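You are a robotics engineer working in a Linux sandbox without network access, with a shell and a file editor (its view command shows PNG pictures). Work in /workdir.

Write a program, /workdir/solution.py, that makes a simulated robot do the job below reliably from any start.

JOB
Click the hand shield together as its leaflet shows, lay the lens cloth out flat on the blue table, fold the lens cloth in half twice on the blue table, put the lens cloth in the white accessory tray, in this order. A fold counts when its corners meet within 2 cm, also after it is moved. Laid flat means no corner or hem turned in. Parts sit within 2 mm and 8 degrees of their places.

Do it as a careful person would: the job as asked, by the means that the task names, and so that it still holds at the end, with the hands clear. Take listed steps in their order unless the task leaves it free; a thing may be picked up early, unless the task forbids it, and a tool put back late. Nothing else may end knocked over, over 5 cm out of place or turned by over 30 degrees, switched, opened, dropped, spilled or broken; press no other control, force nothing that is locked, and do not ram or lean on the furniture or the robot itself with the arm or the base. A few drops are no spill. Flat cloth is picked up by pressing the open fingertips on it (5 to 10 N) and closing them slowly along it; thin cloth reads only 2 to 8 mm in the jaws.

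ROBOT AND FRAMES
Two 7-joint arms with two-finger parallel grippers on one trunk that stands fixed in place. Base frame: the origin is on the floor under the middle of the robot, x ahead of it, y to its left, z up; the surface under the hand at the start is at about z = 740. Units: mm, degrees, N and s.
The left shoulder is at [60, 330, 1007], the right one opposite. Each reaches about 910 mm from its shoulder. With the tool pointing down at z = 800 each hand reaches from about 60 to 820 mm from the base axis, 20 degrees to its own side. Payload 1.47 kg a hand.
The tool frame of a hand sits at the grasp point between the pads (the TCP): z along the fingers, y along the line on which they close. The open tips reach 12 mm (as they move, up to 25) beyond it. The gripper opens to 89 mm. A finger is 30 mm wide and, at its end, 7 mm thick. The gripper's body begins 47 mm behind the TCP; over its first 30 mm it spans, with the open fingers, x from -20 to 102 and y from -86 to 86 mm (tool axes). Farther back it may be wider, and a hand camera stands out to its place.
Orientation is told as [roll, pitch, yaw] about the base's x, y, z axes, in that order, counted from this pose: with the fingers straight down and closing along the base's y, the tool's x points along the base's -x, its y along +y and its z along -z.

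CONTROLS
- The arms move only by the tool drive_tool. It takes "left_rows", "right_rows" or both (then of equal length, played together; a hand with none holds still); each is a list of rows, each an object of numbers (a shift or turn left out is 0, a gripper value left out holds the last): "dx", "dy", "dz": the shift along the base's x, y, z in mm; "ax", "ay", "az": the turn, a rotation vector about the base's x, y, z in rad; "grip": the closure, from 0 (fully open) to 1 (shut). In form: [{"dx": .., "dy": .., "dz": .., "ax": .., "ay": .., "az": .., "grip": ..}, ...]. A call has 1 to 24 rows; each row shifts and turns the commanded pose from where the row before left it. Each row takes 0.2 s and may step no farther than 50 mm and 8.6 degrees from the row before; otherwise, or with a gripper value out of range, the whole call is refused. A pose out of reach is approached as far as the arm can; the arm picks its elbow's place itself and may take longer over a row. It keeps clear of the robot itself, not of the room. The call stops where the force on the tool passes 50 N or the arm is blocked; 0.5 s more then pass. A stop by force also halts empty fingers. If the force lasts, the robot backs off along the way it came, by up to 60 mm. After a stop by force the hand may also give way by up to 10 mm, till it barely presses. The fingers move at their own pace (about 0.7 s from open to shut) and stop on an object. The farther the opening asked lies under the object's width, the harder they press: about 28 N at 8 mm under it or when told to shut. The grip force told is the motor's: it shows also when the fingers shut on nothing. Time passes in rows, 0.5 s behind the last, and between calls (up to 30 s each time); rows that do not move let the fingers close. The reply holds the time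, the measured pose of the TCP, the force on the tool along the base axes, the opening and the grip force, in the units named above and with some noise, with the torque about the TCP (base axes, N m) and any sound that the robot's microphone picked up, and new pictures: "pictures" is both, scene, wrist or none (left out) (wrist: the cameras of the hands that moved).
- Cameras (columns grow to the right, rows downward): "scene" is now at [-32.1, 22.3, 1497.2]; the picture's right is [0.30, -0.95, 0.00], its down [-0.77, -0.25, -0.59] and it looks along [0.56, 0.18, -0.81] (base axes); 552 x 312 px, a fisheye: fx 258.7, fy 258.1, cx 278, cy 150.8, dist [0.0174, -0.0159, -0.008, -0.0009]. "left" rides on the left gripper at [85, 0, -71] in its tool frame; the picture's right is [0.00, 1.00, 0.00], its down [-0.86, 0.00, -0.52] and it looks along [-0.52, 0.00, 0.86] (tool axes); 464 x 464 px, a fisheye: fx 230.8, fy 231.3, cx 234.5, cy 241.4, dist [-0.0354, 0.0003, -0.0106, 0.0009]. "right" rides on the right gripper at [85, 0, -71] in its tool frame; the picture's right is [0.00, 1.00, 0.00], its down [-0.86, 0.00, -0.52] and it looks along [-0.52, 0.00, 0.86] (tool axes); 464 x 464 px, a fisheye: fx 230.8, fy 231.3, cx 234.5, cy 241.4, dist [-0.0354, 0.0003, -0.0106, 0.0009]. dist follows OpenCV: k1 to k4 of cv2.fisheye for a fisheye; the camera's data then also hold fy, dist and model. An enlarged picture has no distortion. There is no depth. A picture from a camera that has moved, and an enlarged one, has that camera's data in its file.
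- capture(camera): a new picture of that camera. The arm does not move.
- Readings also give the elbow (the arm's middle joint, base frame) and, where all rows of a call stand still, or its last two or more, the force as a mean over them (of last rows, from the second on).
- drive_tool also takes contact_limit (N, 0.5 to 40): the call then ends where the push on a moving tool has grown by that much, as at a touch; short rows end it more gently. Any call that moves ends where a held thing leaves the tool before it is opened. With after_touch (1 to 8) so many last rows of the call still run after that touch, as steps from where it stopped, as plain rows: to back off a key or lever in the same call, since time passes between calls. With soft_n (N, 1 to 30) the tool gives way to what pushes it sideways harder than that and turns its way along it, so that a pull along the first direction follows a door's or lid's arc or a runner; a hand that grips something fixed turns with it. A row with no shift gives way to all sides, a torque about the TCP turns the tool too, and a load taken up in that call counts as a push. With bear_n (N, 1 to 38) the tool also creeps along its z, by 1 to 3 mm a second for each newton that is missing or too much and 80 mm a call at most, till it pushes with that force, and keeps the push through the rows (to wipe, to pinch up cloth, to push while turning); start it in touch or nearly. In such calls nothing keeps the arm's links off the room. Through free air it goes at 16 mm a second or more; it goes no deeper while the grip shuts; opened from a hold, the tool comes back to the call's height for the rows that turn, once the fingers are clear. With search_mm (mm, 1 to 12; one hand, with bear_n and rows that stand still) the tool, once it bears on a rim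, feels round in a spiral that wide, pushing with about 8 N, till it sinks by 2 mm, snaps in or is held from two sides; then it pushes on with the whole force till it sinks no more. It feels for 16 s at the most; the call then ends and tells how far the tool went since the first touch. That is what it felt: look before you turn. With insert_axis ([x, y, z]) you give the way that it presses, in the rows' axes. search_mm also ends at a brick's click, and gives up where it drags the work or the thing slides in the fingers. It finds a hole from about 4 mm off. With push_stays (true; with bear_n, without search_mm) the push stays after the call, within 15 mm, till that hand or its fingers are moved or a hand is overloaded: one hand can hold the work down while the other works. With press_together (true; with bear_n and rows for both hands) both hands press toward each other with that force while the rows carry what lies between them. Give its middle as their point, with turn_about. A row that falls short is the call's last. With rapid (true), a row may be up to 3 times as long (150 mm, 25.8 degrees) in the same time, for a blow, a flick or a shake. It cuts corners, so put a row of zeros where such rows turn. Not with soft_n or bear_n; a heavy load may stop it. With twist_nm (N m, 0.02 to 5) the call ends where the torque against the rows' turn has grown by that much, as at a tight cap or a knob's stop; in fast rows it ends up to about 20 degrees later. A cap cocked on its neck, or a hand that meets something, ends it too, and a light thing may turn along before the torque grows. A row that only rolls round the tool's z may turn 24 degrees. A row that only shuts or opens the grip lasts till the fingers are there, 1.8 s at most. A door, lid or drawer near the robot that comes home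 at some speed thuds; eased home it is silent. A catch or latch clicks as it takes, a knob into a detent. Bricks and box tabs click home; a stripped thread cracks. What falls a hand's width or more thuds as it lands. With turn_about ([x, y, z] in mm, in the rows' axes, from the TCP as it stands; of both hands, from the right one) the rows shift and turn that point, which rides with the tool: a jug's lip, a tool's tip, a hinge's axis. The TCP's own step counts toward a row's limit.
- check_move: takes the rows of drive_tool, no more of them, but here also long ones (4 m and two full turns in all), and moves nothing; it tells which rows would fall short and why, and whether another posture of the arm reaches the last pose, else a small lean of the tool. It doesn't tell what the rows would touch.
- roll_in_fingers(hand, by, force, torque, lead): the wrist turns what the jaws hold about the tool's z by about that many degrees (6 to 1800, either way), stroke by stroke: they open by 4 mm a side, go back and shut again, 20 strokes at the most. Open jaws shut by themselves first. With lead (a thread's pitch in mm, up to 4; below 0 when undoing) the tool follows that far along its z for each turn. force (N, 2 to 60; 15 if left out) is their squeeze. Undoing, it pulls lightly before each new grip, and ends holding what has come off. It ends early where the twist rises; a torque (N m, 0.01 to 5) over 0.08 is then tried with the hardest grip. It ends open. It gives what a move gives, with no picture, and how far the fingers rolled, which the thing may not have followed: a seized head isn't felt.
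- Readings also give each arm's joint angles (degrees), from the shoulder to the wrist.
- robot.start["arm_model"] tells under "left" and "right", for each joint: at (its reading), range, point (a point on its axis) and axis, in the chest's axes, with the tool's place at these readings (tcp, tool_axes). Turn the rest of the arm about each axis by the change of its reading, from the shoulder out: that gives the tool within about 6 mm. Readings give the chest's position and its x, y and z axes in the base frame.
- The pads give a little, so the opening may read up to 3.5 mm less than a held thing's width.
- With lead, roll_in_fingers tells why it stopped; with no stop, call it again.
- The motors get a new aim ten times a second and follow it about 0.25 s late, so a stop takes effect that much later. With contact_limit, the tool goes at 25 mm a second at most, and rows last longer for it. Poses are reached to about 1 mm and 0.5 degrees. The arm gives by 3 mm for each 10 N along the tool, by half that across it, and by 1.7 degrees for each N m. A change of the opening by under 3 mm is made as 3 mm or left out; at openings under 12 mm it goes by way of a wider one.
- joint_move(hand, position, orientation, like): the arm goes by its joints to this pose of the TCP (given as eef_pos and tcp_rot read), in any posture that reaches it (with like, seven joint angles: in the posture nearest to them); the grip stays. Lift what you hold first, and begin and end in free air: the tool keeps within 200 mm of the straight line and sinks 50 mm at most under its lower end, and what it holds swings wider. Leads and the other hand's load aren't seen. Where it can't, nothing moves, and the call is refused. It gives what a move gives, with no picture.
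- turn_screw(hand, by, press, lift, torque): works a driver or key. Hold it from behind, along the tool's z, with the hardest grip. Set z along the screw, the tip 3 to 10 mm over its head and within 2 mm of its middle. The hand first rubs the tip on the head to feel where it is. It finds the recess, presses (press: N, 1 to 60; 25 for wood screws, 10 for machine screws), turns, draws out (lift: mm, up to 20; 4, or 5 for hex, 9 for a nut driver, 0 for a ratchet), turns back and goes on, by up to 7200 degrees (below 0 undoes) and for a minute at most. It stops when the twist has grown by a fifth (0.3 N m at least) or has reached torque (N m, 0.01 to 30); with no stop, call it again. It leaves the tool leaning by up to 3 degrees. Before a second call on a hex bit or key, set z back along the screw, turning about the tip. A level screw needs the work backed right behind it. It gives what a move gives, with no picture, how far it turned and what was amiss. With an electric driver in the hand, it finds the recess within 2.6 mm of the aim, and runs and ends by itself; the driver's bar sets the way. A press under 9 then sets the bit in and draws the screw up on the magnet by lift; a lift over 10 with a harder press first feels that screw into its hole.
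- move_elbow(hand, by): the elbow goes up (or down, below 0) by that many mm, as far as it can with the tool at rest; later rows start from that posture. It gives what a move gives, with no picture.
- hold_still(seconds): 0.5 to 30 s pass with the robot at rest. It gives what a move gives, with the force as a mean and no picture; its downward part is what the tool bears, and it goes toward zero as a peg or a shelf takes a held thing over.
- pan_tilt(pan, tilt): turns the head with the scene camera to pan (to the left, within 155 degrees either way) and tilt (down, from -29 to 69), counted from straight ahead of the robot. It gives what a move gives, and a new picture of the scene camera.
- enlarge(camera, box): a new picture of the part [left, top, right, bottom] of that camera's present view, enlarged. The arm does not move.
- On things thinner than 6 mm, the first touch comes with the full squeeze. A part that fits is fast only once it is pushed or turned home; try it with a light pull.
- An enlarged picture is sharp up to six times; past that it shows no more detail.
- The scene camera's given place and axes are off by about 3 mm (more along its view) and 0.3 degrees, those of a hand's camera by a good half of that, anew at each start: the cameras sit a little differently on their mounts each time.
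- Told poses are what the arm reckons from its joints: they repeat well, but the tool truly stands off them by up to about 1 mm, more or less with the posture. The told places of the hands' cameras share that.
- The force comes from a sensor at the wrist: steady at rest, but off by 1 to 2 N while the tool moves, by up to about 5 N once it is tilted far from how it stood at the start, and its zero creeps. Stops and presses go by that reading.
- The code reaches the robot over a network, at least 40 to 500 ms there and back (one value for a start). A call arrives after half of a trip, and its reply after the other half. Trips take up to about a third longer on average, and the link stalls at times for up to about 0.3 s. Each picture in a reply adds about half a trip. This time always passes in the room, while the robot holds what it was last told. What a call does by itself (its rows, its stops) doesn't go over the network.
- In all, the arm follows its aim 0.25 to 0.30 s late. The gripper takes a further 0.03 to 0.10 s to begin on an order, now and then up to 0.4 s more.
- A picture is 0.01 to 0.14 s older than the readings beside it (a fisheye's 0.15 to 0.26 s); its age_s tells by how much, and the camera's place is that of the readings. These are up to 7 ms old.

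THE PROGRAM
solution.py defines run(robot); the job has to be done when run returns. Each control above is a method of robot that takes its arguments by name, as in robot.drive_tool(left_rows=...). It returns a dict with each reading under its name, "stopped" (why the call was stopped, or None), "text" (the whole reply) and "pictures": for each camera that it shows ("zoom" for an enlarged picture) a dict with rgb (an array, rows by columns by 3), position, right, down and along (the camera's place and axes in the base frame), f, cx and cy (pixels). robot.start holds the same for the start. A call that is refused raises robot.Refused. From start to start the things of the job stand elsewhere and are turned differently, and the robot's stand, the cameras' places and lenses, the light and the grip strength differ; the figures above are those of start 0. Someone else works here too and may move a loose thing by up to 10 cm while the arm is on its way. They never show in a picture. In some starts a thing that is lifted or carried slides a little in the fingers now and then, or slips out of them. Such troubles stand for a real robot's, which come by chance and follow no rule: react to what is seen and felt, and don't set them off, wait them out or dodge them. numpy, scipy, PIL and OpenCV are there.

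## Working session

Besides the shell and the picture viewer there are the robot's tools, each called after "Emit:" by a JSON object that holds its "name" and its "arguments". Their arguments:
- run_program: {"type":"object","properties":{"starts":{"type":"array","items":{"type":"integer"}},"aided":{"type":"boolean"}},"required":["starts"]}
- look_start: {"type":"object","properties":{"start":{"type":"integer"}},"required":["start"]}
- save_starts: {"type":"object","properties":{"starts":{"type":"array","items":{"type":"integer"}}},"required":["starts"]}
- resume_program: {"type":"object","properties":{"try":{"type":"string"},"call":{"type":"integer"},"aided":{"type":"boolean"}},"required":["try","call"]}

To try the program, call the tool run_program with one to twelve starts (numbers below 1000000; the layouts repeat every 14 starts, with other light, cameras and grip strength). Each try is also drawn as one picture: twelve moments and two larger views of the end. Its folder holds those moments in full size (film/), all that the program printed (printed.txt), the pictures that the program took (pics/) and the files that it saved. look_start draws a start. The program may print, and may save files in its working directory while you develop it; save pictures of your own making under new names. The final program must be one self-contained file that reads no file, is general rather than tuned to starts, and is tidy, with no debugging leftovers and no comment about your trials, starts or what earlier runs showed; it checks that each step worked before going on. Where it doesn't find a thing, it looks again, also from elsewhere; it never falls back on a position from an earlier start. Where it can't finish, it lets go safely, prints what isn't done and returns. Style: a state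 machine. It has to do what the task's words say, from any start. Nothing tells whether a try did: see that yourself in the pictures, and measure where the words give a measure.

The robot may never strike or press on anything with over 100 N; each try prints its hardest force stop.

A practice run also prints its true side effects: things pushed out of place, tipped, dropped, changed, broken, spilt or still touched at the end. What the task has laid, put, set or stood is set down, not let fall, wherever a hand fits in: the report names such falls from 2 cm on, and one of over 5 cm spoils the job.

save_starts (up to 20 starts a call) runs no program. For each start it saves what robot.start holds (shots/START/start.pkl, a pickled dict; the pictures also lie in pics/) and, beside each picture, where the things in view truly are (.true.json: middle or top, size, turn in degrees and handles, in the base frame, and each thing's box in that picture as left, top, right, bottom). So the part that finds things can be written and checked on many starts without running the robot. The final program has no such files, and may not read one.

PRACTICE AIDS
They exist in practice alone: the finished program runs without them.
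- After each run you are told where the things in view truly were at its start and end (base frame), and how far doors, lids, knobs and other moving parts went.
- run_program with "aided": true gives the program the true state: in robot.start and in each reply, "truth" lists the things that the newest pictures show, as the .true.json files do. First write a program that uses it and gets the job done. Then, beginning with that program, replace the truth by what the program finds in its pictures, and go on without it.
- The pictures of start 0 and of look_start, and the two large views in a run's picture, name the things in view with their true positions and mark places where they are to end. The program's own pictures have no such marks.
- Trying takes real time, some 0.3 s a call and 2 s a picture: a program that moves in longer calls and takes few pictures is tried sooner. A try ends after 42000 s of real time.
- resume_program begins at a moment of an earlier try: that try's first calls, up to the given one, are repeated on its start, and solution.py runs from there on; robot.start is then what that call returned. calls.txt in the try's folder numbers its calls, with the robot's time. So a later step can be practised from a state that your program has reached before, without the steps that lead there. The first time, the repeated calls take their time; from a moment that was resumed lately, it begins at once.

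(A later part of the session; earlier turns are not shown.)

```bash
cd /workdir/dev; cat top.py tray.py dbg.py e22.py mk.sh
```

```text
# ---------------------------------------------------------------- the job

SHIELD_STATES = "PREPARE SURVEY_BOARD FIND_PART STAND_GRIP_UP PICK_PART LINE_UP SEAT_PART CHECK_PART CLEAR_HANDS".split()
CLOTH_STATES = "JUDGE_CLOTH SPREAD_CLOTH LAY_BACK TURN_CLOTH SLIDE_CLOTH FOLD_ONCE FOLD_AGAIN STOW_CLOTH FREE_CLOTH".split()
State = Enum("State", SHIELD_STATES + ["MAKE_ROOM"] + CLOTH_STATES + ["RETURN_TRAY", "WITHDRAW", "DONE"])
CLOTH_STEPS = ("lay the lens cloth out flat", "fold it in half", "fold it in half again", "put it in the tray")
PATIENCE = 2600.0


class Job:
    """The state machine. Each state is the method of its name, which gives the next state or raises a Trouble."""

    def __init__(self, robot):
        self.rig = Rig(robot)
        self.shield = self.tray = self.cloth = None
        self.troubles = Counter()
        self.tries = self.rounds = self.slides = self.cloth_steps = 0
        self.passes = []

    def run(self):
        state = State.PREPARE
        while state is not State.DONE:
            try:
                state = getattr(self, state.name.lower())()
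            except (Trouble, self.rig.robot.Refused) as trouble:
                print(f"{state.name}: {trouble}")
                self.troubles[state] += 1
                state = self.recover(state)
        undone = self.undone()
        print("Not done: " + "; ".join(undone) if undone else "The job is done.")

    def recover(self, state):
        """The state that follows a trouble."""
        if state.name in SHIELD_STATES:
            if self.troubles.total() > 14:
                return State.WITHDRAW
            if state is State.PREPARE:
                return state
            again = state in (State.LINE_UP, State.SEAT_PART) and self.shield.holding and not self.rig.snapped
            return State.LINE_UP if again and self.tries < 3 else State.CLEAR_HANDS
        if state.name in CLOTH_STATES:
            lost = max(self.troubles[State.JUDGE_CLOTH], self.troubles[State.FREE_CLOTH]) > 5
            return State.RETURN_TRAY if lost else State.FREE_CLOTH
        if self.troubles[state] < 3:
            return state
        return {State.MAKE_ROOM: State.RETURN_TRAY, State.RETURN_TRAY: State.WITHDRAW, State.WITHDRAW: State.DONE}[state]

    def undone(self):
        steps = [f"put in the {part.model.name}" for part in (self.shield.todo if self.shield else PARTS)]
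        steps += CLOTH_STEPS[self.cloth_steps:]
        if self.tray and self.tray.home and not self.tray.stands_at(self.tray.home):
            steps.append("put the tray back")
        return steps

    # ---- the hand shield

    def prepare(self):
        for arm in self.rig.arms:
            calibrate(arm)
        self.shield = Shield(self.rig)
        self.shield.helper.park()
        return State.SURVEY_BOARD

    def survey_board(self):
        if self.troubles.total() >= 9:
            return State.WITHDRAW
        self.shield.survey()
        self.shield.check()
        return self.next_part()

    def next_part(self):
        return State.FIND_PART if self.shield.todo else State.MAKE_ROOM

    def find_part(self):
        self.shield.find()
        return State.STAND_GRIP_UP if self.shield.part.model is GRIP and self.shield.found.tilt > 45 else State.PICK_PART

    def stand_grip_up(self):
        self.shield.stand_up()
        return State.SURVEY_BOARD

    def pick_part(self):
        self.tries = 0
        return State.SEAT_PART if self.shield.pick() else State.LINE_UP

    def line_up(self):
        tries, self.tries = self.tries, 3
        if not self.shield.size_up():
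            raise Trouble("the part has slid in the fingers")
        self.shield.line_up()
        self.tries = tries + 1
        self.shield.enter()
        return State.SEAT_PART

    def seat_part(self):
        self.shield.seat()
        return State.CHECK_PART

    def check_part(self):
        if not self.shield.check():
            raise Trouble("the part does not sit in its place")
        return self.next_part()

    def clear_hands(self):
        shield = self.shield
        for arm in (shield.arm, shield.helper):
            if arm.loaded and not self.rig.snapped and not (arm is shield.arm and shield.helper.loaded):
                shield.put_back(arm)
            elif arm.position[2] < 1000:
                shield.let_go(arm)
            if arm is shield.helper or shield.helper.loaded:
                arm.park()
        return State.SURVEY_BOARD

    # ---- the lens cloth

    def make_room(self):
        rig = self.rig
        rig.right.park()
        if self.cloth is None:
            zone = Zone(rig.left, self.shield.outline)
            self.tray = Tray(rig, zone)
            self.cloth = Cloth(rig, zone, self.tray)
        self.tray.slide_to(self.tray.aside)
        return State.JUDGE_CLOTH

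    def judge_cloth(self):
        """Look at the cloth and choose what brings it nearer to lying flat."""
        cloth, self.cloth_steps = self.cloth, 0
        if self.rig.last["t"] > PATIENCE:
            return State.RETURN_TRAY
        cloth.survey()
        if cloth.spread_out and not cloth.placed and self.slides < 4:
            return State.SLIDE_CLOTH
        self.slides = 0
        if cloth.flat:
            self.cloth_steps = 1
            return State.FOLD_ONCE
        if not cloth.spread_out or len(self.passes) >= 5:
            return State.SPREAD_CLOTH
        return State.TURN_CLOTH if cloth.side_turned_in and self.passes[-1:] == [State.LAY_BACK] else State.LAY_BACK

    def spread_cloth(self):
        self.rounds, self.passes = self.rounds + 1, []
        self.cloth.trail((225, 185, 200, 150)[self.rounds % 4])
        self.cloth.take_tail()
        self.cloth.take_next_corner()
        self.cloth.spread()
        return State.JUDGE_CLOTH

    def lay_back(self):
        self.passes.append(State.LAY_BACK)
        self.cloth.lay_back()
        return State.JUDGE_CLOTH

    def turn_cloth(self):
        self.passes.append(State.TURN_CLOTH)
        self.cloth.turn_round()
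        return State.JUDGE_CLOTH

    def slide_cloth(self):
        self.slides += 1
        self.cloth.slide()
        return State.JUDGE_CLOTH

    def fold_once(self):
        self.passes = []
        self.cloth.fold_once()
        self.cloth.survey()
        if not self.cloth.halved:
            raise Trouble("the halves do not lie on each other")
        self.cloth_steps = 2
        return State.FOLD_AGAIN

    def fold_again(self):
        self.cloth.fold_again()
        self.tray.slide_to(self.tray.aside)
        self.cloth.survey()
        if not self.cloth.quartered:
            raise Trouble("the quarters do not lie on each other")
        self.cloth_steps = 3
        return State.STOW_CLOTH

    def stow_cloth(self):
        self.cloth.stow()
        if not self.cloth.stowed:
            raise Trouble("the cloth does not lie folded in the tray")
        self.cloth_steps = 4
        return State.RETURN_TRAY

    def free_cloth(self):
        self.cloth.set_down()
        return State.JUDGE_CLOTH

    def return_tray(self):
        if self.tray and self.tray.home:
            self.tray.slide_to(self.tray.home)
        return State.WITHDRAW

    def withdraw(self):
        for arm in self.rig.arms:
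            if arm.position[2] < TABLE + 120:
                arm.drive(arm.rows(opening=min(arm.opening + 12, 88)) + arm.rows(arm.aim + 90 * UP))
            arm.park()
        return State.DONE


def run(robot):
    Job(robot).run()
# ---------------------------------------------------------------- the tray and the free part of the table

def unblue(rgb):
    r, _, b = shades(rgb)
    return np.minimum(r - b, 0)


def blue(rgb):
    r, g, b = shades(rgb)
    return (b > 1.25 * r + 4) & (b > g)


def white(rgb):
    high, low = shades(rgb).max(0), shades(rgb).min(0)
    return (high - low < 0.17 * high) & (high > 90)


TRAY = Model("white tray", unblue, [slab(220, 220, 0, 30)])


class Zone:
    """The free part of the table: u counts from a finger's width inside its front edge, v from the left edge of the board."""

    def __init__(self, arm, shell):
        guess = shell.mean(0)[:2] + [-234, 114]
        for offset in ((140, 170), (110, 110), (150, 240)):
            plan = Plan(look_over(arm, guess + offset, 350), guess + [130, 120], 250, TABLE, 2.0)
            free = biggest(ndimage.binary_opening((blue(plan.rgb) | yellow(plan.rgb)) & plan.seen, iterations=2))
            if free.sum() * plan.step ** 2 > 70000:
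                front = np.median(plan.x[free.argmax(0), 0][free.sum(0) > 100])
                beside = free.any(1) & (np.abs(plan.x[:, 0] - front - 200) < 140)
                edge_y = np.percentile(plan.y[0, free.argmax(1)][beside], 60)
                self.origin = np.array([front + 7, max(edge_y - 2, shell[:, 1].max() + 5)])
                if length(self.origin - guess) < 130:
                    return
        raise Trouble("the free part of the table is not in sight")

    def __call__(self, u, v, height=None):
        return self.origin + [u, v] if height is None else at(self.origin + [u, v], TABLE + height)


class Tray:
    """The tray stands close to the cloth, so it is slid aside by its rim while the cloth is spread."""

    def __init__(self, rig, zone):
        self.arm, self.zone = rig.left, zone
        self.home = self.pose = None
        self.aside = level(zone(130, 512), TABLE, 0)

    def find(self):
        """Measure where the tray stands, and give the picture."""
        guess = self.zone(190, 440) if self.pose is None else self.pose.origin[:2]
        for offset in ((0, -40), (-40, 40), (20, -130)):
            pic = look_over(self.arm, guess + offset, 330)
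            plan = Plan(pic, self.zone(230, 450), (228, 260), TABLE + 22, 2.0)
            off_leaflet = (plan.x < self.zone(375, 0)[0]) | (plan.y > self.zone(0, 330)[1])
            mask = biggest(ndimage.binary_opening(white(plan.rgb) & plan.seen & off_leaflet))
            if hull(mask).sum() * plan.step ** 2 > 30000:
                corners = oblong(plan, mask)
                rough = level(corners.mean(0), TABLE, wrap(bearing(corners[1] - corners[0]), 90))
                pose, share = TRAY.fit(pic, rough, reaches=(14, 7, 4, 3))
                if share > 0.6:
                    self.pose = pose
                    return pic
        raise Trouble("the tray is not in sight")

    def stands_at(self, goal):
        return length(self.pose.origin - goal.origin) < 12 and abs(wrap(self.pose.yaw - goal.yaw, 90)) < 7

    def slide_to(self, goal):
        """Take the tray by its right rim and slide it until it is seen to stand at the goal."""
        arm = self.arm
        for _ in range(4):
            self.find()
            if self.stands_at(goal):
                self.home = self.home or self.pose
                return
            grasp, release = (Pose(pose([0, -107.5, 38]), tool(pose.yaw + 180)) for pose in (self.pose, goal))
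            arm.travel(grasp.origin + 90 * UP, grasp.axes, 36)
            arm.move(grasp.origin + 32 * UP)
            if not arm.feel(grasp.origin, 6.0):
                arm.move(opening=0)
            if 1.5 < arm.opening < 15:
                self.home = self.home or self.pose
                arm.move(release.origin, release.axes, speed=120)
                self.pose = goal
            arm.drive(arm.rows(opening=30) + arm.rows(arm.aim + 85 * UP))
        raise Trouble("the tray does not slide to its place")

    def distance(self, points):
        """How far points lie outside the tray's rim, or inside it if below zero."""
        return np.abs((points - self.pose.origin[:2]) @ self.pose.axes[:2, :2]).max(-1) - TRAY.size[0] / 2


# ---- development only
import os, pickle
def log(*a):
    with open('log.txt', 'a') as f: print(*a, file=f)
def keep(name, obj):
    pickle.dump(obj, open(name + '.pkl', 'wb'))
def truth(o, name):
    for t in o.get('truth') or []:
        if t['name'] == name: return t
_note = Rig.note
def _n(self, r):
    _note(self, r)
    s = 't%.1f' % r.get('t', -1)
    for a in self.arms:
        k = np.r_[a.position * 8, a.opening, a.axes.ravel() * 50, a.force]
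        if np.abs(getattr(a, '_k', 1e9) - k).max() > 1.5:
            a._k = k
            s += f" {a.name[0]} {a.reading('eef_pos')} {a.reading('tcp_rot')} F{a.reading('wrist_force')} T{a.reading('torque')} w{a.opening}/{a.reading('grasp_force')} J{[int(j) for j in a.reading('joint angles')]}".replace(', ', ',')
    known = ('t:', 'left_', 'right_', 'chest', 'head', 'pictures', 'left joints', 'right joints', 'stops so')
    extra = [l for l in r.get('text', '').split('\n') if not l.startswith(known)]
    log(s, str(r.get('stopped') or '')[:70], ' | '.join(l[:200] for l in extra if l != r.get('stopped')))
    return r
Rig.note = _n
SEEN = {'n': 0, 'truth': None}
def _cap(self, camera):
    r = self.robot.capture(camera=camera); SEEN['truth'] = r.get('truth'); return r['pictures'][camera]
def _enl(self, camera, box):
    r = self.robot.enlarge(camera=camera, box=box); SEEN['truth'] = r.get('truth'); return r['pictures']['zoom']
Rig.capture, Rig.enlarge = _cap, _enl
_look = Arm.look
def _l(self, points=None):
    import inspect
    pic = _look(self, points); SEEN['n'] += 1
    names = [f.function for f in inspect.stack()[1:3]]; tag = '%03d_%s' % (SEEN['n'], names[1] if names[0] in ('look_down', 'see', 'look_over') else names[0])
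    keep('p_' + tag, (pic, self.position, self.axes, self.opening, SEEN['truth']))
    log('  pic', tag, *[f"{t['name'].split()[1]}{t['centre']}y{t['yaw']}t{t['tilt']}".replace('.0', '').replace(', ', ',') for t in SEEN['truth'] or [] if any(k in t['name'] for k in ('glass', 'shield'))] if LOG_PARTS else [cloth_line(SEEN['truth'])])
    return pic
Arm.look = _l
LOG_PARTS = True
_fit = Model.fit
def _f(self, pic, pose, free=(0, 1, 5), reaches=(8, 4, 2, 1.5), front=np.inf):
    import inspect
    p, s = _fit(self, pic, pose, free, reaches, front)
    if inspect.stack()[1].function != 'locate':
        d = pose.inverse() @ p; log('    fit', self.name, np.round(p.origin, 1), 'yaw %.1f' % p.yaw, 'moved', np.round(d.origin, 2), np.round(np.degrees(rotvec(d.axes)), 1), 'share %.2f' % s)
    return p, s
Model.fit = _f
_loc = Model.locate
def _lc(self, pic, *guess):
    p, s = _loc(self, pic, *guess); log('    locate', self.name, np.round(p(self.size * UP / 2), 1), 'yaw %.1f tilt %.1f share %.2f' % (p.yaw, p.tilt, s)); return p, s
Model.locate = _lc
def cloth_line(T):
    t = next((t for t in T or [] if t['name'] == 'lens cloth'), None)
    if not t: return ''
    k = np.array(t['own_corners']); k = (k - np.r_[SEEN.get('o', (0, 0)), 740]).round().astype(int)
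    D = lambda i, j: length(k[i] - k[j])
    return 'cloth %s top %d open %.2f pairs %d %d | %d %d all %d' % (str(k.tolist()).replace(', ', ','), t['top_z'] - 740, t['lies_open'], D(0, 1), D(2, 3), D(1, 2), D(3, 0), max(D(i, j) for i in range(4) for j in range(i)))
def ct(rig, tag):
    log('  ct', tag, cloth_line(rig.last.get('truth')))
def peek(rig, tag, xy, h=150):
    pic = SEEN.get('scene') or rig.capture('scene'); SEEN['scene'] = pic
    rig.enlarge('scene', box_round(pic, np.r_[square(xy, 180, TABLE), square(xy, 160, TABLE + h)])); log('  peek', tag, cloth_line(SEEN['truth']))
import traceback
def _wrap_method(cls, name, after=None):
    f = getattr(cls, name)
    def g(self, *a, **k):
        r = f(self, *a, **k); after(self, r, *a, **k); return r
    setattr(cls, name, g)
def _shape_line(self, r):
    s = '  shape t%.0f area %.2f' % (self.rig.last['t'], self.shape.area / SIDE ** 2)
    if self.corners is not None:
        s += ' rect %s size %s misfit %s' % (str(np.round(self.corners - self.zone.origin).astype(int).tolist()).replace(', ', ','), np.round(measures(self.corners)), np.round(self.shape.misfit(self.corners)))
    log(s)
_wrap_method(Cloth, 'survey', _shape_line)
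_wrap_method(Cloth, 'stretch', lambda s, r: log('  stretch', round(s.span), round(r)))
for _m in ('trail', 'comb', 'hang', 'stow'):
    _wrap_method(Cloth, _m, (lambda m: lambda s, r, *a, **k: ct(s.rig, m))(_m))
def _zone(self, r, *a):
    SEEN['o'] = self.origin; log('zone', self.origin)
_wrap_method(Zone, '__init__', _zone)
_pinch, _hems, _rub = pinch, hems, rub
def pinch(places, opening):
    r = _pinch(places, opening); log('  pinch', opening, *['%s%s=%.1f' % (a.name[0], np.round(p[:2] - SEEN.get('o', 0)).astype(int), a.opening) for a, p in places.items()]); return r
def hems(*a):
    r = _hems(*a); log('  hems', np.round(r[0] - SEEN['o'], 1), round(r[1], 1)); return r
def rub(arm, place, opening, shift, spin=0.0):
    log('  rub', np.round(place[:2] - SEEN['o']), np.round(shift), round(spin)); return _rub(arm, place, opening, shift, spin)
def _state(name):
    f = getattr(Job, name)
    def g(self):
        global LOG_PARTS
        LOG_PARTS = name.upper() in SHIELD_STATES
        log('==', name.upper(), 't%.0f' % self.rig.last['t'])
        try: return f(self)
        except (Trouble, self.rig.robot.Refused) as e:
            log('!!', str(e)[:150]); raise
        except Exception as e:
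            log('!! CRASH', traceback.format_exc()); raise Trouble('crash')
    setattr(Job, name, g)
for _s in State:
    if _s is not State.DONE: _state(_s.name.lower())
def corner_shot(cloth, k, off):
    L, c = cloth.left, cloth.corners[k]; axes = tool(270)
    L.travel(at(c + off, TABLE + 150) - axes @ CAMERA_IN_TOOL, axes); L.look(square(c - 0.25 * np.array(off), 38, TABLE))
CAP = 480
class ClothOnly(Job):
    def next_part(self): return State.MAKE_ROOM
    def survey_board(self):
        self.shield.survey(); return State.MAKE_ROOM
    def make_room(self):
        r = Job.make_room(self); self.cloth.combing = int(os.getcwd().split('start')[-1]) % 2 == 1; log('combing', self.cloth.combing); return r
    def fold_once(self):
        try: return Job.fold_once(self)
        finally:
            if self.cloth.corners is not None and not has_cloth(self.rig.left) and self.cloth.shape.area < 0.6 * SIDE ** 2:
                corner_shot(self.cloth, 1, (-50, 50)); corner_shot(self.cloth, 2, (50, 50))
    def fold_again(self):
        r = Job.fold_again(self); corner_shot(self.cloth, 1, (-50, 50)); return r
def run(robot):
    global PATIENCE
    PATIENCE = CAP
    ClothOnly(robot).run()
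#!/bin/bash
# mk.sh [dev files...] : whole program, then the dev hooks and drivers
cd /workdir/dev; cat core.py vis.py asm.py cloth0.py tray.py cloth.py top.py "$@" > ../solution.py; python3 -m py_compile ../solution.py; date
```

```bash
cd /workdir/dev; cat vis.py | head -130; cat pv.py; cat t21.py
```

```text
# ---------------------------------------------------------------- finding rigid things

def shades(rgb):
    return np.moveaxis(cv2.GaussianBlur(rgb.astype(np.float32), (0, 0), 0.6), 2, 0)


def cyan(rgb):
    r, g, b = shades(rgb)
    return (g + b) / 2 - r


def green(rgb):
    r, g, b = shades(rgb)
    return np.minimum(g - r, 1.5 * (g - b))


def amber(rgb):
    """Yellow, also where it is overexposed to white."""
    r, g, b = shades(rgb)
    return np.maximum(np.minimum(r, g) - b, 2.5 * (np.minimum(r, g) - 195))


def not_red(rgb):
    r, g, _ = shades(rgb)
    return np.minimum(g - r, 0)


def dull(rgb):
    r, g, _ = shades(rgb)
    return g - 1.5 * r


def black(rgb):
    return -shades(rgb).max(0)


def red(rgb):
    r, g, b = shades(rgb)
    return r > 1.4 * np.maximum(g, b) + 5


def colours(pic, points):
    """Red, green and blue where the picture shows these points."""
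    pixels = project(pic, points)
    return [ndimage.map_coordinates(shade, pixels.T[::-1], order=1) for shade in shades(pic["rgb"])]


def biggest(mask):
    labels, count = ndimage.label(mask)
    return labels == 1 + np.bincount(labels.ravel())[1:].argmax() if count else mask


def hull(mask):
    """The mask with its dents and holes filled."""
    points = cv2.findNonZero(mask.astype(np.uint8))
    return mask if points is None else cv2.fillConvexPoly(mask.astype(np.uint8), cv2.convexHull(points), 1) > 0


def oblong(plan, mask):
    """The corners of the smallest oblong round a mask of the plan."""
    return plan.place(cv2.boxPoints(cv2.minAreaRect(cv2.findNonZero(mask.astype(np.uint8)))))


def block(x, y, z, bevel=0.0):
    """The corners of a box with these spans, its edges cut back by bevel."""
    corners = np.array([[a, b, c] for a in x for b in y for c in z], float)
    inward = np.sign(corners.mean(0) - corners) * bevel
    return np.concatenate([corners + inward * (1 - keep) for keep in np.eye(3)]) if bevel else corners


def slab(long, wide, low, high):
    return block((-long / 2, long / 2), (-wide / 2, wide / 2), (low, high))


def edge(a, b, outward, spacing=1.5):
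    """Samples along a straight edge, as rows of point, direction and outward vector."""
    a, b = np.array(a, float), np.array(b, float)
    count = max(1, int(length(b - a) / spacing))
    return np.array([[a + (k + 0.5) / count * (b - a), unit(b - a), outward] for k in range(count)], float)


def edge_marks(pic, image, edges, pose, reach):
    """Where the image falls most steeply across each edge sample: pixels, normals and the fall."""
    here = project(pic, pose(edges[:, 0]))
    along, outward = (project(pic, pose(edges[:, 0] + 0.1 * edges[:, k])) - here for k in (1, 2))
    normal = along[:, ::-1] * [-1, 1] / np.maximum(np.linalg.norm(along, axis=1), 1e-9)[:, None]
    normal *= np.sign((normal * outward).sum(1))[:, None]
    steps = np.arange(-reach - 2, reach + 2.01, 0.25)
    spots = here[:, None] + steps[:, None] * normal[:, None]
    profile = ndimage.map_coordinates(image, [spots[..., 1], spots[..., 0]], order=1, mode="nearest")
    fall = -4 * ndimage.gaussian_filter1d(profile, 2.5, order=1, mode="nearest")[:, 8:-8]
    return here + steps[8:-8][fall.argmax(1), None] * normal, normal, fall.max(1)


def align(views, edges_of, pose, free, reaches, least=3.0):
    """Move a model's edges onto those in the (picture, image) views: the pose, and the share that fits."""
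    def moved(values):
        by = np.zeros(6)
        by[list(free)] = values
        return pose.nudged(by)

    def misses(values):
        trial = moved(values)
        return strong * np.concatenate([((project(pic, trial(edges[:, 0])) - pixels) * normal).sum(1)
                                        for pic, edges, pixels, normal, _ in marks])

    for reach in reaches:
        marks = []
        for pic, image in views:
            edges = edges_of(pic, pose)
            marks.append((pic, edges, *edge_marks(pic, image, edges, pose, reach)))
        strong = np.concatenate([mark[4] > least for mark in marks])
        found = optimize.least_squares(lambda values: np.r_[misses(values), 0.02 * values], np.zeros(len(free)),
                                       loss="cauchy", f_scale=reach / 5, max_nfev=20)
        pose = moved(found.x)
    return pose, float(np.mean(strong & (np.abs(found.fun[:len(strong)]) < reaches[-1] / 2)))


class Model:
    """A rigid thing made of convex blocks, with the shade that sets it off from its surroundings."""

    def __init__(self, name, shade, blocks, gap=0.0):
        self.name, self.shade, self.blocks, self.gap = name, shade, blocks, gap
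        self.size = np.concatenate(blocks).max(0) * [2, 2, 1]

    def edges(self, pic, pose):
        """Samples of the outline that this camera sees."""
        eye = pose.inverse()(pic["position"])
        view = frame(-eye, np.cross(eye, [0.3, 1, 0.1]))
        def flatten(points):
# plan views of saved looks: pv.py cols half step  run:start:picnum[@u,v] ...
import sys, glob, pickle, re; sys.path[:0] = ['/workdir', '/workdir/dev']
import solution as S; S.log = lambda *a: None
from solution import *
from PIL import Image
np.set_printoptions(suppress=True, precision=1, linewidth=200)
def zone_in(d):
    for l in open(d + '/log.txt'):
        if l.startswith('zone'): return np.array([float(x) for x in re.findall(r'[-\d.]+', l)])
    k = int(d.split('start')[-1]) % 14
    return np.array((320, 322.5) if k in (0, 2, 3, 6, 9, 10) else (370, 122.5) if k in (7, 11) else (370, 172.5))
def load(spec):
    r, s, n = spec.split(':'); d = f'/workdir/runs/{int(r):03d}_start{s}'
    f = glob.glob(f'{d}/p_{int(n):03d}_*.pkl')[0]; return (*pickle.load(open(f, 'rb')), zone_in(d), f)
def corners_of(T):
    t = next((t for t in T or [] if t['name'] == 'lens cloth'), None)
    return None if t is None else np.array(t['own_corners'])
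def view(spec, half, step, mark=True):
    spec, _, c = spec.partition('@'); pic, pos, axes, op, T, o, f = load(spec)
    if c == 'raw': im = cv2.resize(pic['rgb'], (int(2 * half / step) + 1,) * 2); P = None
    else:
        c = o + [float(x) for x in c.split(',')] if c else on_plane(pic, np.array(pic['rgb'].shape[1::-1]) / 2, TABLE)[:2] if pic.get('model') != 'fisheye' else o + [160, 170]
        P = Plan(pic, c, half, TABLE + 2, step); im = P.rgb.copy()
    K = corners_of(T)
    if mark and K is not None and P:
        for i, k in enumerate(K):
            q = P.cell(on_plane(pic, project(pic, k), TABLE + 2)).astype(int); cv2.circle(im, tuple(map(int, q)), 2, [(255, 0, 0), (0, 160, 0), (0, 0, 255), (200, 0, 200)][i], -1)
    if P: im = np.ascontiguousarray(im[::-1, ::-1])
    cv2.putText(im, spec, (3, 14), 0, 0.45, (0, 0, 0), 1); return im
def tile(ims, cols):
    h, w = max(i.shape[0] for i in ims), max(i.shape[1] for i in ims); out = np.zeros((-(-len(ims) // cols) * h, cols * w, 3), np.uint8)
    for n, im in enumerate(ims): out[n // cols * h:n // cols * h + im.shape[0], n % cols * w:n % cols * w + im.shape[1]] = im
    Image.fromarray(out).save('/workdir/pics/m.png')
if __name__ == '__main__':
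    tile([view(s, float(sys.argv[2]), float(sys.argv[3])) for s in sys.argv[4:]], int(sys.argv[1]))
import sys, pickle; sys.path.insert(0,'/workdir'); sys.path.insert(0,'/workdir/dev')
import fake; from fake import *
S.corner_shot = S.peek
POLY = {}
def _plan(self, pic, centre, half, z, step=1.0):
    self.pic, self.z, self.step = pic, z, step; half = np.broadcast_to(half, 2); self.origin = np.asarray(centre[:2], float) - half
    i, j = np.mgrid[:int(2 * half[0] / step) + 1, :int(2 * half[1] / step) + 1]
    self.x, self.y = self.origin[0] + i * step, self.origin[1] + j * step; self.seen = np.ones(i.shape, bool)
    self.rgb = np.zeros(i.shape + (3,), np.uint8); self.rgb[:] = (90, 140, 210)
    cv2.fillPoly(self.rgb, [np.round(self.cell(np.array(POLY['p'], float) + POLY['o'])).astype(np.int32)], (230, 200, 60))
S.Plan.__init__ = _plan
S.hems = lambda pic, p, w: (p, POLY['bare'].pop(0))
S.Tray.find = lambda self: S.look_over(self.arm, self.pose.origin[:2] + [0, -40], 330)
def sq(u, v, d, w, a): return [np.array([u, v]) + i * d / 2 * heading(a) + j * w / 2 * heading(a + 90) for i, j in ((-1, -1), (-1, 1), (1, 1), (1, -1))]
only = sys.argv[2:]
for k in map(int, sys.argv[1].split(',')):
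    f = Fake(k); f.o = np.r_[ZONES[k], 740]; rig = S.Rig(f); rig.note(f.reply()); rig.left.sync(); rig.right.sync()
    z = S.Zone.__new__(S.Zone); z.origin = POLY['o'] = S.SEEN['o'] = np.array(ZONES[k], float); T = S.Tray(rig, z); C = S.Cloth(rig, z, T)
    print('==== layout', k); rig.right.park()
    def step(name, poly, fn):
        if only and name not in only: return
        print('--', name)
        if poly is not None: POLY['p'] = poly; f.quiet = True; C.survey(); f.quiet = False
        fn()
    T.pose = level(z(265, 400), 740, -20); f.quiet = bool(only); T.slide_to(T.aside); f.quiet = False
    step('round', sq(140, 130, 90, 180, 10), lambda: (C.trail(185), POLY.update(p=[(25, 45), (150, 40), (260, 100), (130, 120)]), rig.left.move(rig.left.aim + [70, 30, 90]), C.take_tail(),
         POLY.update(p=[(300, 25), (300, 280), (60, 160)]), C.take_next_corner(), C.spread()))
    for comb in (False, True):
        C.combing = comb; step('lay%d' % comb, sq(170, 160, 250, 280, -8), C.lay_back)
    step('slide', sq(115, 180, 226, 290, 5), lambda: (print(C.spread_out, C.overhangs, C.placed), C.slide()))
    step('turn', sq(165, 175, 290, 265, 0), C.turn_round)
    step('fold1', sq(168, 182, 293, 293, 3), lambda: (print(C.flat, C.placed), C.fold_once()))
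    POLY['bare'] = [0, 6]; step('fold2', sq(160, 100, 300, 148, 7), lambda: (print(C.halved), C.fold_again()))
    step('stow', sq(123, 95, 150, 152, 0), lambda: (print(C.quartered), C.stow(), T.slide_to(level(z(265, 460), 740, 20))))
```

```bash
cd /workdir/runs; for s in 101 102 104 106 108; do echo "#### $s"; awk '/== FOLD_ONCE/{f=1} f{print} /ct hang/{if(f){f=0}}' 038_start$s/log.txt | cut -c1-330 | head -40; done 2>/dev/null | head -90
```

```text
#### 101
== FOLD_ONCE t231
t234.7 l [483.2,634.9,876.4] [0.0,-12.1,-90.2] F[0.2,-0.1,-0.7] T[0.0,0.03,-0.01] w69.9/0.1 J[-26,21,-15,103,16,64,40] r [482.7,364.6,877.6] [-0.1,42.0,-90.1] F[0.1,-0.1,-0.9] T[0.1,0.0,0.03] w44.8/0.0 J[43,58,20,60,17,30,-53]  
t235.9 l [482.2,633.5,768.4] [-0.1,-12.2,-90.2] F[0.6,0.2,-0.3] T[-0.04,0.08,-0.02] w50.0/0.1 J[-27,31,-13,107,21,50,36] r [482.4,366.5,772.2] [0.0,42.1,-90.1] F[-0.4,0.3,0.2] T[-0.05,-0.07,-0.05] w49.7/0.1 J[43,70,22,56,17,22,-58]  
t237.2 l [483.7,635.0,766.5] [0.0,-11.8,-90.2] F[-0.9,-1.8,8.9] T[0.09,0.15,0.0] w50.5/1.4 J[-27,32,-13,107,21,50,36] r [483.5,366.4,767.6] [0.0,42.3,-90.1] F[-0.6,-1.1,5.4] T[0.05,0.01,-0.02] w50.0/0.7 J[43,71,23,56,17,22,-59]  
t243.0 l [483.6,636.4,768.6] [0.2,-11.6,-90.5] F[-1.5,0.0,11.7] T[-0.02,0.18,-0.04] w4.1/28.1 J[-27,32,-13,107,21,50,36] r [483.7,367.7,769.3] [0.6,42.4,-89.8] F[-0.9,-0.3,7.0] T[0.09,0.0,-0.03] w2.7/6.4 J[43,71,23,56,17,22,-58]  
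t244.0 l [482.0,633.7,772.9] [0.0,-11.9,-90.5] F[0.2,-0.2,0.1] T[0.0,0.03,-0.04] w2.4/27.5 J[-26,31,-13,108,20,51,36] r [482.5,365.6,773.3] [-0.2,42.0,-90.3] F[-0.2,-0.4,-0.7] T[0.14,-0.02,-0.03] w2.4/6.1 J[43,70,22,57,17,23,-58]  
  pinch 50 r[161  59]=2.4 l[162 306]=2.4
t248.0 l [275.2,669.3,923.1] [0.1,-12.2,-90.1] F[0.4,-0.1,-0.6] T[-0.03,0.05,-0.04] w2.4/27.5 J[-34,-2,-26,125,5,67,26] r [274.6,401.3,923.2] [-0.1,42.1,-89.9] F[-0.2,-0.3,-0.5] T[0.1,-0.04,-0.02] w2.4/5.2 J[59,39,17,87,13,14,-33]  
t250.8 l [336.9,669.0,836.4] [0.3,-12.1,-89.8] F[0.3,-0.3,-1.0] T[-0.01,0.06,-0.05] w2.4/28.6 J[-32,12,-22,124,14,54,26] r [335.3,401.4,836.6] [-0.1,42.1,-89.8] F[-0.1,-0.4,-0.4] T[0.08,-0.03,-0.02] w2.4/5.9 J[53,53,20,79,15,11,-43]  
  ct hang cloth [[-16,373,-33],[-11,82,-43],[-14,62,-45],[-12,359,-52]] top 84 open 0.19 pairs 291 297 | 20 23 all 311
== FOLD_ONCE t482
t485.6 l [480.9,635.4,875.7] [-0.2,-12.1,-89.6] F[0.3,0.2,-0.5] T[-0.06,0.05,-0.02] w69.9/0.1 J[-27,21,-13,104,15,63,41] r [480.1,368.3,877.3] [-0.2,42.5,-89.9] F[0.2,0.0,-0.8] T[0.08,0.0,0.02] w45.6/0.0 J[38,61,31,60,2,28,-45]  
t486.9 l [480.4,634.7,767.8] [-0.1,-12.1,-89.7] F[0.2,-0.2,-0.2] T[0.0,0.04,-0.02] w50.0/0.0 J[-28,31,-11,108,20,50,37] r [479.1,369.6,768.9] [-0.2,42.5,-90.0] F[0.2,-0.1,-0.8] T[0.09,0.01,0.02] w50.5/0.1 J[39,73,31,56,1,21,-50]  
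t488.1 l [482.1,634.8,765.6] [0.3,-11.9,-89.8] F[-0.5,-1.4,7.6] T[0.03,0.01,-0.03] w50.5/1.2 J[-28,31,-11,108,20,49,36] r [480.8,370.6,767.8] [-0.1,42.9,-90.0] F[-0.9,-1.8,6.6] T[0.08,0.09,0.02] w50.8/0.8 J[39,74,32,55,1,21,-51]  
t494.0 l [484.7,636.4,768.1] [1.0,-11.7,-90.2] F[2.5,-0.6,10.7] T[0.07,-0.1,-0.03] w6.5/15.5 J[-28,31,-11,108,20,49,36] r [481.6,370.2,768.0] [0.1,43.2,-89.8] F[-1.1,-2.0,7.7] T[0.1,0.07,0.02] w2.4/3.1 J[39,74,32,56,1,21,-51]  
t495.0 l [480.3,634.0,772.2] [0.2,-12.2,-90.0] F[0.4,-0.3,-0.5] T[0.01,0.05,-0.02] w1.9/3.2 J[-28,30,-11,108,20,50,36] r [479.3,368.7,771.0] [-0.2,42.6,-89.8] F[0.3,-0.2,-0.6] T[0.08,0.01,0.01] w2.4/2.5 J[38,73,32,57,1,21,-50]  
  pinch 50 r[159  63]=2.4 l[159 306]=1.9
t499.0 l [273.5,666.6,923.0] [-0.3,-12.3,-89.8] F[0.4,-0.3,-0.5] T[0.0,0.07,-0.02] w1.9/3.1 J[-36,-2,-24,125,5,67,27] r [273.4,401.0,923.7] [-0.3,42.6,-90.3] F[0.1,-0.2,-0.5] T[0.07,-0.01,0.0] w2.4/3.5 J[52,41,24,88,0,13,-23]  
t501.8 l [335.5,666.7,835.5] [-0.2,-11.9,-89.7] F[0.2,-0.4,-0.2] T[0.04,0.03,-0.01] w1.9/3.2 J[-33,12,-21,124,13,54,27] r [335.0,401.2,836.8] [-0.2,42.6,-90.3] F[0.1,-0.2,-0.7] T[0.09,-0.01,0.0] w2.4/3.0 J[47,55,27,80,-2,9,-31]  
  ct hang cloth [[-9,60,-38],[-14,348,-60],[-20,371,-45],[-9,75,-57]] top 82 open 0.17 pairs 288 296 | 28 24 all 311
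#### 102
== FOLD_ONCE t219
t223.4 l [537.6,464.8,877.9] [0.2,-11.9,-90.6] F[-0.3,0.1,0.0] T[-0.03,-0.06,0.01] w44.8/0.1 J[-9,14,-11,114,16,57,59] r [534.5,204.5,879.4] [0.1,29.8,-90.6] F[0.1,0.6,0.1] T[-0.08,0.01,0.01] w45.2/0.0 J[7,53,52,83,-26,38,-34]  
t225.3 l [537.9,464.4,770.0] [0.2,-11.9,-90.7] F[0.0,0.1,0.1] T[-0.02,-0.01,-0.01] w49.5/0.1 J[-10,25,-8,118,22,42,52] r [534.7,206.4,771.0] [0.3,29.9,-90.5] F[-0.1,0.6,0.1] T[-0.08,-0.01,0.0] w50.5/0.1 J[10,63,46,83,-32,28,-33]  
t226.5 l [538.8,464.7,766.6] [0.3,-11.8,-90.7] F[-1.5,-0.8,8.6] T[0.02,0.08,0.03] w50.0/1.5 J[-10,26,-8,117,22,42,52] r [535.1,207.0,767.6] [0.3,30.1,-90.4] F[-0.6,-0.8,6.4] T[-0.14,0.1,0.02] w50.5/0.9 J[10,64,46,82,-32,28,-34]  
t232.3 l [540.7,465.5,768.4] [0.6,-11.7,-91.0] F[-0.8,-0.8,10.7] T[0.06,-0.04,0.01] w4.5/7.8 J[-10,26,-8,117,22,42,52] r [536.8,207.4,769.0] [0.8,30.2,-90.5] F[0.8,0.1,7.8] T[-0.08,-0.04,-0.01] w2.0/28.1 J[10,64,46,82,-32,28,-33]  
t233.9 l [537.6,464.5,773.5] [0.0,-11.9,-90.9] F[-0.3,0.0,0.1] T[-0.02,-0.05,0.01] w2.0/28.8 J[-10,25,-9,117,22,43,53] r [533.9,205.9,774.0] [0.3,29.8,-90.6] F[0.0,0.9,0.1] T[-0.11,0.0,0.01] w2.0/28.2 J[10,63,46,83,-32,28,-33]  
  pinch 50 r[168  47]=2.0 l[170 290]=2.0
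t237.4 l [320.8,510.5,922.9] [0.0,-12.1,-89.9] F[0.0,0.3,-0.2] T[-0.06,-0.01,0.0] w2.0/27.7 J[-19,-22,-19,144,2,64,51] r [320.7,252.0,923.1] [-0.1,30.0,-90.0] F[-0.3,0.6,-0.2] T[-0.06,-0.04,-0.01] w2.0/27.4 J[11,33,57,109,-26,26,-11]  
t240.2 l [383.1,510.6,835.2] [0.0,-12.1,-89.9] F[-0.3,0.3,-0.2] T[-0.07,-0.05,0.01] w2.0/27.6 J[-14,-1,-19,141,13,47,46] r [383.6,252.0,836.4] [-0.1,30.0,-90.0] F[0.1,0.7,-0.1] T[-0.09,0.01,0.02] w2.0/28.3 J[15,46,47,102,-34,21,-14]  
  ct hang cloth [[-12,368,-27],[-10,360,-61],[-12,68,-58],[-17,76,-30]] top 86 open 0.16 pairs 34 29 | 292 292 all 301
#### 104
== FOLD_ONCE t274
t278.1 l [474.9,627.2,875.9] [-0.1,-12.3,-88.5] F[-0.3,-0.3,-0.5] T[0.03,-0.06,0.02] w70.4/0.1 J[-25,19,-15,107,16,63,42] r [483.4,362.5,877.5] [0.1,41.8,-88.2] F[0.2,0.0,0.1] T[-0.04,0.02,0.06] w45.2/0.1 J[26,71,55,58,-34,34,-30]  
t279.3 l [474.9,626.9,768.0] [-0.1,-12.4,-88.5] F[-0.4,-0.2,0.0] T[0.04,-0.07,0.03] w50.3/0.1 J[-26,30,-13,110,22,49,37] r [483.2,364.0,770.1] [0.1,41.9,-88.2] F[0.4,-0.3,0.6] T[-0.05,0.04,0.09] w50.0/0.0 J[29,82,54,54,-37,28,-33]  
t281.0 l [475.6,627.6,765.6] [-0.2,-11.9,-88.4] F[-1.6,-1.4,8.0] T[0.07,0.12,0.05] w50.7/1.8 J[-26,30,-13,110,21,49,37] r [483.9,364.1,768.5] [0.0,42.2,-88.4] F[0.1,-0.8,6.3] T[-0.04,0.22,0.12] w50.3/0.9 J[29,83,54,53,-37,27,-34]  
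t286.8 l [475.5,628.7,768.2] [0.1,-11.5,-88.3] F[-2.2,0.5,11.0] T[0.12,0.04,0.03] w6.5/9.9 J[-26,30,-13,110,21,48,37] r [484.1,365.0,769.9] [0.1,42.1,-88.5] F[0.3,-0.4,7.7] T[-0.02,0.05,0.09] w2.0/6.3 J[29,83,54,53,-37,27,-33]  
t288.4 l [474.9,625.9,772.6] [-0.6,-12.1,-88.2] F[-0.2,-0.2,-0.9] T[0.01,-0.03,0.02] w2.4/28.1 J[-25,29,-14,110,21,50,38] r [482.9,363.9,773.9] [-0.2,41.6,-88.6] F[0.4,0.0,0.3] T[-0.07,0.05,0.09] w2.0/6.8 J[29,82,54,54,-37,28,-33]  
  pinch 50 r[163  56]=2.0 l[156 299]=2.4
t291.7 l [271.2,664.0,922.8] [0.2,-12.1,-90.1] F[-0.4,-0.4,-0.3] T[0.04,-0.05,0.03] w2.4/27.9 J[-33,-3,-26,126,4,67,27] r [271.5,401.8,923.7] [0.1,41.9,-89.3] F[0.5,-0.2,0.3] T[-0.05,0.06,0.1] w2.0/6.6 J[36,50,46,84,-41,20,2]  
t294.5 l [334.9,664.8,835.3] [0.2,-12.1,-90.2] F[-0.6,0.0,-0.5] T[-0.02,-0.08,0.04] w2.4/27.4 J[-31,11,-23,125,14,54,25] r [334.4,401.5,836.0] [0.4,41.8,-89.4] F[0.4,-0.2,0.3] T[-0.05,0.04,0.09] w2.0/6.3 J[35,63,44,76,-45,16,-3]  
  ct hang cloth [[-11,78,-58],[-16,358,-44],[-22,370,-41],[-15,77,-62]] top 82 open 0.16 pairs 280 293 | 13 5 all 293
#### 106
== FOLD_ONCE t179
t183.0 l [521.2,472.7,876.0] [-0.4,-12.1,-86.8] F[-0.3,-0.2,0.1] T[0.05,-0.04,0.01] w69.5/0.1 J[-28,11,6,117,12,55,64] r [536.7,211.2,879.4] [-0.7,29.9,-87.3] F[-0.2,0.3,0.0] T[-0.01,-0.03,-0.02] w44.9/0.0 J[20,47,32,79,0,39,-53]  
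t185.6 l [521.9,473.0,767.7] [-0.4,-12.1,-86.8] F[-0.3,-0.3,0.0] T[0.04,-0.04,0.0] w49.5/0.1 J[-29,24,8,121,12,39,62] r [536.3,213.6,771.0] [-0.7,29.9,-87.3] F[-0.2,0.1,0.1] T[0.01,-0.03,-0.02] w49.9/0.1 J[22,57,30,79,-1,29,-56]  
t186.8 l [523.2,473.8,766.3] [-0.3,-11.9,-86.9] F[-2.1,-1.7,8.7] T[0.11,0.02,0.03] w50.4/2.0 J[-29,24,8,121,12,39,62] r [537.2,214.4,767.9] [-0.5,30.1,-87.2] F[-0.8,-1.1,6.6] T[-0.03,0.05,-0.02] w50.4/1.2 J[22,58,30,79,-1,29,-56]  
t192.6 l [523.5,474.6,768.5] [-0.1,-11.9,-86.7] F[-2.3,-0.6,12.9] T[0.19,0.03,0.02] w4.4/3.7 J[-29,24,8,121,12,39,62] r [537.0,215.8,770.0] [-0.3,30.6,-87.3] F[-0.9,1.1,8.0] T[0.02,0.04,-0.02] w2.0/27.5 J[22,58,31,79,0,28,-56]  
t194.2 l [522.0,473.2,773.0] [-0.3,-12.0,-86.7] F[-0.2,-0.3,0.3] T[0.03,-0.02,0.01] w2.0/28.5 J[-29,23,8,121,12,40,62] r [536.5,213.7,774.0] [-0.7,30.2,-87.5] F[-0.2,0.1,0.0] T[0.01,-0.04,-0.03] w2.0/28.2 J[22,57,30,80,0,29,-55]  
  pinch 50 r[165  54]=2.0 l[152 297]=2.0
t197.8 l [321.9,512.7,922.7] [-0.1,-12.2,-90.2] F[-0.3,-0.5,0.0] T[0.06,-0.05,0.03] w2.0/27.8 J[-37,-20,-3,143,9,64,44] r [321.7,253.2,923.8] [-0.1,30.1,-89.7] F[-0.2,0.1,0.0] T[0.02,-0.04,-0.03] w2.0/28.2 J[30,23,36,110,2,23,-31]  
t200.6 l [384.8,512.3,835.7] [-0.1,-12.2,-90.2] F[-0.3,-0.2,0.1] T[0.01,-0.05,0.03] w2.0/28.0 J[-33,-1,0,141,13,47,45] r [384.3,253.7,837.0] [0.1,30.0,-89.8] F[-0.1,0.2,-0.2] T[0.02,-0.02,-0.02] w2.0/28.5 J[30,38,31,104,-2,17,-35]  
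  ct hang cloth [[-19,372,-45],[-2,80,-74],[-19,70,-43],[-12,360,-47]] top 86 open 0.16 pairs 293 290 | 36 14 all 302
#### 108
== FOLD_ONCE t176
t179.6 l [474.2,628.5,876.0] [-0.3,-11.9,-89.2] F[-0.3,0.1,-0.5] T[-0.03,-0.05,0.01] w69.7/0.0 J[-35,19,-4,106,11,62,44] r [478.2,363.3,879.1] [-0.1,40.2,-89.3] F[0.1,-0.6,0.5] T[0.01,0.01,0.02] w44.8/0.0 J[27,70,56,58,-37,36,-26]  
t180.8 l [474.8,628.6,768.2] [-0.1,-12.2,-89.3] F[-0.2,0.3,-0.2] T[-0.05,-0.04,0.01] w49.6/0.0 J[-37,29,-2,110,14,48,41] r [478.3,365.2,771.3] [-0.2,40.1,-89.2] F[-0.4,-0.1,0.0] T[0.02,-0.06,-0.02] w49.6/0.1 J[30,81,52,54,-37,29,-31]  
t182.1 l [475.8,629.3,766.4] [-0.1,-11.8,-89.2] F[-1.7,-1.0,10.1] T[-0.01,0.12,0.01] w50.1/1.6 J[-37,30,-2,110,14,47,41] r [478.9,365.6,768.1] [-0.3,40.5,-89.4] F[-0.5,-0.3,6.7] T[0.07,0.11,0.0] w50.1/1.2 J[30,82,52,53,-37,28,-31]  
t187.9 l [475.6,631.5,768.3] [-0.1,-11.6,-88.8] F[-2.4,0.1,12.6] T[0.01,0.13,-0.01] w6.7/9.4 J[-36,29,-2,110,13,47,42] r [478.5,367.1,769.8] [-0.2,40.5,-89.5] F[-1.1,-0.1,8.2] T[0.13,-0.01,0.0] w2.5/4.6 J[30,82,52,53,-37,28,-31]  
t189.5 l [474.7,628.4,773.2] [-0.2,-12.1,-89.2] F[0.0,0.2,0.4] T[-0.07,0.0,-0.02] w2.5/27.7 J[-36,29,-2,110,14,49,41] r [477.8,364.4,773.1] [-0.5,39.9,-89.6] F[0.1,-0.2,-0.4] T[0.07,0.0,0.02] w2.0/4.1 J[30,81,52,54,-37,29,-30]  
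  pinch 50 r[162  60]=2.0 l[159 304]=2.5
t193.5 l [268.5,663.0,921.8] [0.0,-12.1,-89.8] F[0.1,0.0,-0.5] T[-0.03,0.0,-0.01] w2.5/27.9 J[-46,-3,-14,127,5,67,26] r [268.9,399.5,923.0] [0.2,40.0,-89.8] F[-0.3,-0.4,-0.5] T[0.09,-0.03,-0.02] w2.0/4.3 J[37,50,46,84,-41,22,3]  
t195.6 l [332.0,662.8,835.0] [0.0,-12.1,-89.8] F[-0.2,0.1,-0.6] T[-0.05,-0.06,-0.01] w2.5/28.0 J[-42,10,-11,126,11,53,28] r [331.6,399.6,835.4] [0.0,40.0,-89.8] F[-0.5,-0.1,-0.4] T[0.06,-0.04,-0.02] w2.0/4.3 J[35,63,45,76,-44,19,-3]  
  ct hang cloth [[-12,370,-38],[-3,78,-45],[-5,68,-48],[-21,361,-49]] top 85 open 0.18 pairs 292 293 | 10 16 all 302
```

```bash
cd /workdir/runs; for s in 100 101 102 103 104 105 106 107 108 109 110 111; do echo "#### $s"; grep -v '^t[0-9]' 038_start$s/log.txt | awk '/== SPREAD_CLOTH/{printf "%s |", $3; f=1; next} /^==/{if(f){f=0; g=1}} f&&/pinch/{printf " %s", substr($0,9)} f&&/stretch/{printf " %s", $0} f&&/^!!/{printf " %s", substr($0,1,22)} g&&/shape/{print " ->", $4, $8,$9,$10,$11; g=0}'; echo; done | tr -s ' ' | cut -c1-200
```

```text
#### 100
t32 | 44 l[114 135]=3.5 !! no corner trails wi -> 0.26 [184. 129. -28.] misfit
t69 | 44 l[173 136]=3.2 !! no corner trails wi -> 0.37 [239. 133. 14.] misfit
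t97 | 44 l[182 114]=2.6 !! no corner trails wi -> 0.25 [146. 150. -29.] misfit
t130 | 44 l[162 64]=1.9 !! no corner trails wi -> 0.33 [189. 170. -50.] misfit
t168 | 44 l[121 134]=2.6 !! no corner trails wi -> 0.26 [166. 135. -7.] misfit
t195 | 44 l[162 56]=4.5 !! no corner trails wi -> 0.21 [155. 116. -33.] misfit
t224 | 44 l[227 134]=1.9 !! no corner trails wi -> 0.20 [139. 127. 51.] misfit
t252 | 44 l[167 49]=7.7 45 r[180 50]=1.9 45 l[105 162]=2.6 stretch 229 223 -> 0.81 [239. 291. -7.] misfit

#### 101
t32 | 44 l[158 51]=1.9 45 r[80 59]=2.4 45 l[145 193]=1.9 stretch 225 219 -> 0.85 [252. 294. -6.] misfit
t330 | 44 l[43 43]=3.2 45 r[191 66]=1.9 45 l[151 223]=2.7 stretch 242 236 -> 0.84 [251. 291. -9.] misfit

#### 102
t33 | 44 l[137 75]=3.2 45 r[185 67]=2.0 45 l[136 117]=2.8 stretch 189 183 -> 0.74 [240. 264. 1.] misfit

#### 103
t40 | 44 l[174 92]=2.4 45 r[77 93]=2.8 !! the cloth is still -> 0.37 [136. 248. -7.] misfit
t107 | 44 l[215 95]=2.4 45 r[56 40]=2.0 45 l[139 156]=2.0 stretch 216 210 -> 0.80 [286. 237. 7.] misfit
t250 | 44 l[ 88 214]=2.0 45 r[176 97]=2.0 !! the cloth is still -> 0.46 [179. 232. -7.] misfit
t332 | 44 l[167 145]=2.0 45 r[211 91]=2.8 45 l[148 182]=2.4 stretch 262 262 -> 0.46 [197. 210. 40.] misfit
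t434 | 44 l[228 235]=2.4 !! no corner trails wi -> 0.27 [162. 160. -29.] misfit
t473 | 44 l[121 63]=10.4 45 r[218 62]=2.0 45 l[172 204]=2.8 stretch 240 234
#### 104
t30 | 44 l[126 92]=3.7 45 r[83 79]=3.7 !! the cloth is still -> 0.25 [ 82. 243. 4.]
t93 | 44 l[286 43]=4.4 !! no corner trails wi -> 0.24 [220. 95. -5.] misfit
t127 | 44 l[121 130]=3.1 45 r[213 55]=0.0 50 r[225 59]=2.0 45 l[135 177]=2.4 stretch 210 204 -> 0.84 [263. 280. -4.] misfit
t373 | 44 l[66 43]=10.5 !! no corner trails wi -> 0.19 [161. 114. 62.] misfit
t406 | 44 l[155 85]=2.7 !! no corner trails wi -> 0.28 [204. 122. 34.] misfit
t437 | 44 l[148 61]=2.0 45 r[103 94]=2.0 45 l[155 186]=2.4 stretch 209 203
#### 105
t37 | 44 l[190 61]=2.8 45 r[143 74]=3.2 !! the cloth is still -> 0.45 [158. 251. -33.] misfit
t106 | 44 l[201 143]=2.0 45 r[ 45 162]=2.0 !! the cloth is still -> 0.31 
t172 | 44 l[240 153]=2.8 !! no corner trails wi -> 0.25 [153. 152. 28.] misfit
t202 | 44 l[169 45]=2.0 !! no corner trails wi -> 0.21 [180. 106. 5.] misfit
t233 | 44 l[150 96]=9.5 45 r[113 71]=2.0 45 l[126 164]=2.5 stretch 236 230 -> 0.82 [240. 291. -1.] misfit

#### 106
t35 | 44 l[188 43]=3.3 45 r[137 66]=2.0 45 l[133 167]=2.4 stretch 228 222 -> 0.84 [247. 288. -2.] misfit
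t270 | 44 l[158 135]=2.0 45 r[ 70 142]=1.5 45 l[121 148]=2.0 stretch 212 206 -> 0.86 [280. 265. 9.] misfit

#### 107
t35 | 44 l[185 98]=4.0 45 r[56 65]=2.3 !! the cloth is still -> 0.28 
t92 | 44 l[256 43]=2.9 45 r[ 98 100]=2.0 45 l[160 137]=2.3 stretch 179 173 -> 0.66 [237. 238. 4.] misfit
t430 | 44 l[115 266]=2.0 45 r[ 69 113]=2.0 !! the cloth is still 
#### 108
t32 | 44 l[152 146]=2.5 45 r[48 66]=2.0 45 l[123 158]=2.5 stretch 226 220 -> 0.86 [252. 291. -1.] misfit
t290 | 44 l[ 78 479]=2.5 !! no corner trails wi -> 0.32 [174. 156. 31.] misfit
t330 | 44 l[217 131]=2.8 !! no corner trails wi -> 0.23 [139. 144. -31.] misfit
t359 | 44 l[195 76]=8.7 45 r[129 73]=2.5 45 l[124 114]=2.5 stretch 213 207 -> 0.80 [244. 285. 1.] misfit

#### 109

#### 110
t38 | 44 l[228 186]=2.8 !! no corner trails wi -> 0.23 [136. 163. -48.] misfit
t77 | 44 l[245 80]=3.6 !! no corner trails wi -> 0.30 [277. 97. 4.] misfit
t111 | 44 l[138 112]=2.4 !! no corner trails wi -> 0.20 [178. 106. 13.] misfit
t142 | 44 l[149 90]=4.8 !! no corner trails wi -> 0.21 [236. 77. 5.] misfit
t177 | 44 l[114 57]=2.4 45 r[203 75]=3.6 45 l[171 166]=3.6 stretch 182 176 -> 0.31 [141. 202. 33.] misfit
t280 | 44 l[188 218]=2.0 45 r[96 69]=2.0 45 l[183 191]=2.4 stretch 210 204 -> 0.79 [260. 262. -6.] misfit

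#### 111
t33 | 44 l[146 50]=3.2 45 r[88 73]=1.9 45 l[131 155]=3.2 stretch 224 218 -> 0.95 [288. 291. 2.] misfit
t382 | 44 l[ 41 121]=1.9 45 r[76 81]=1.9 !! the cloth is still -> 0.30 [104. 252. 7.] misfit
t440 | 44 l[240 230]=2.7 45 r[197 87]=2.4 45 l[152 165]=1.9 stretch 224 218
```

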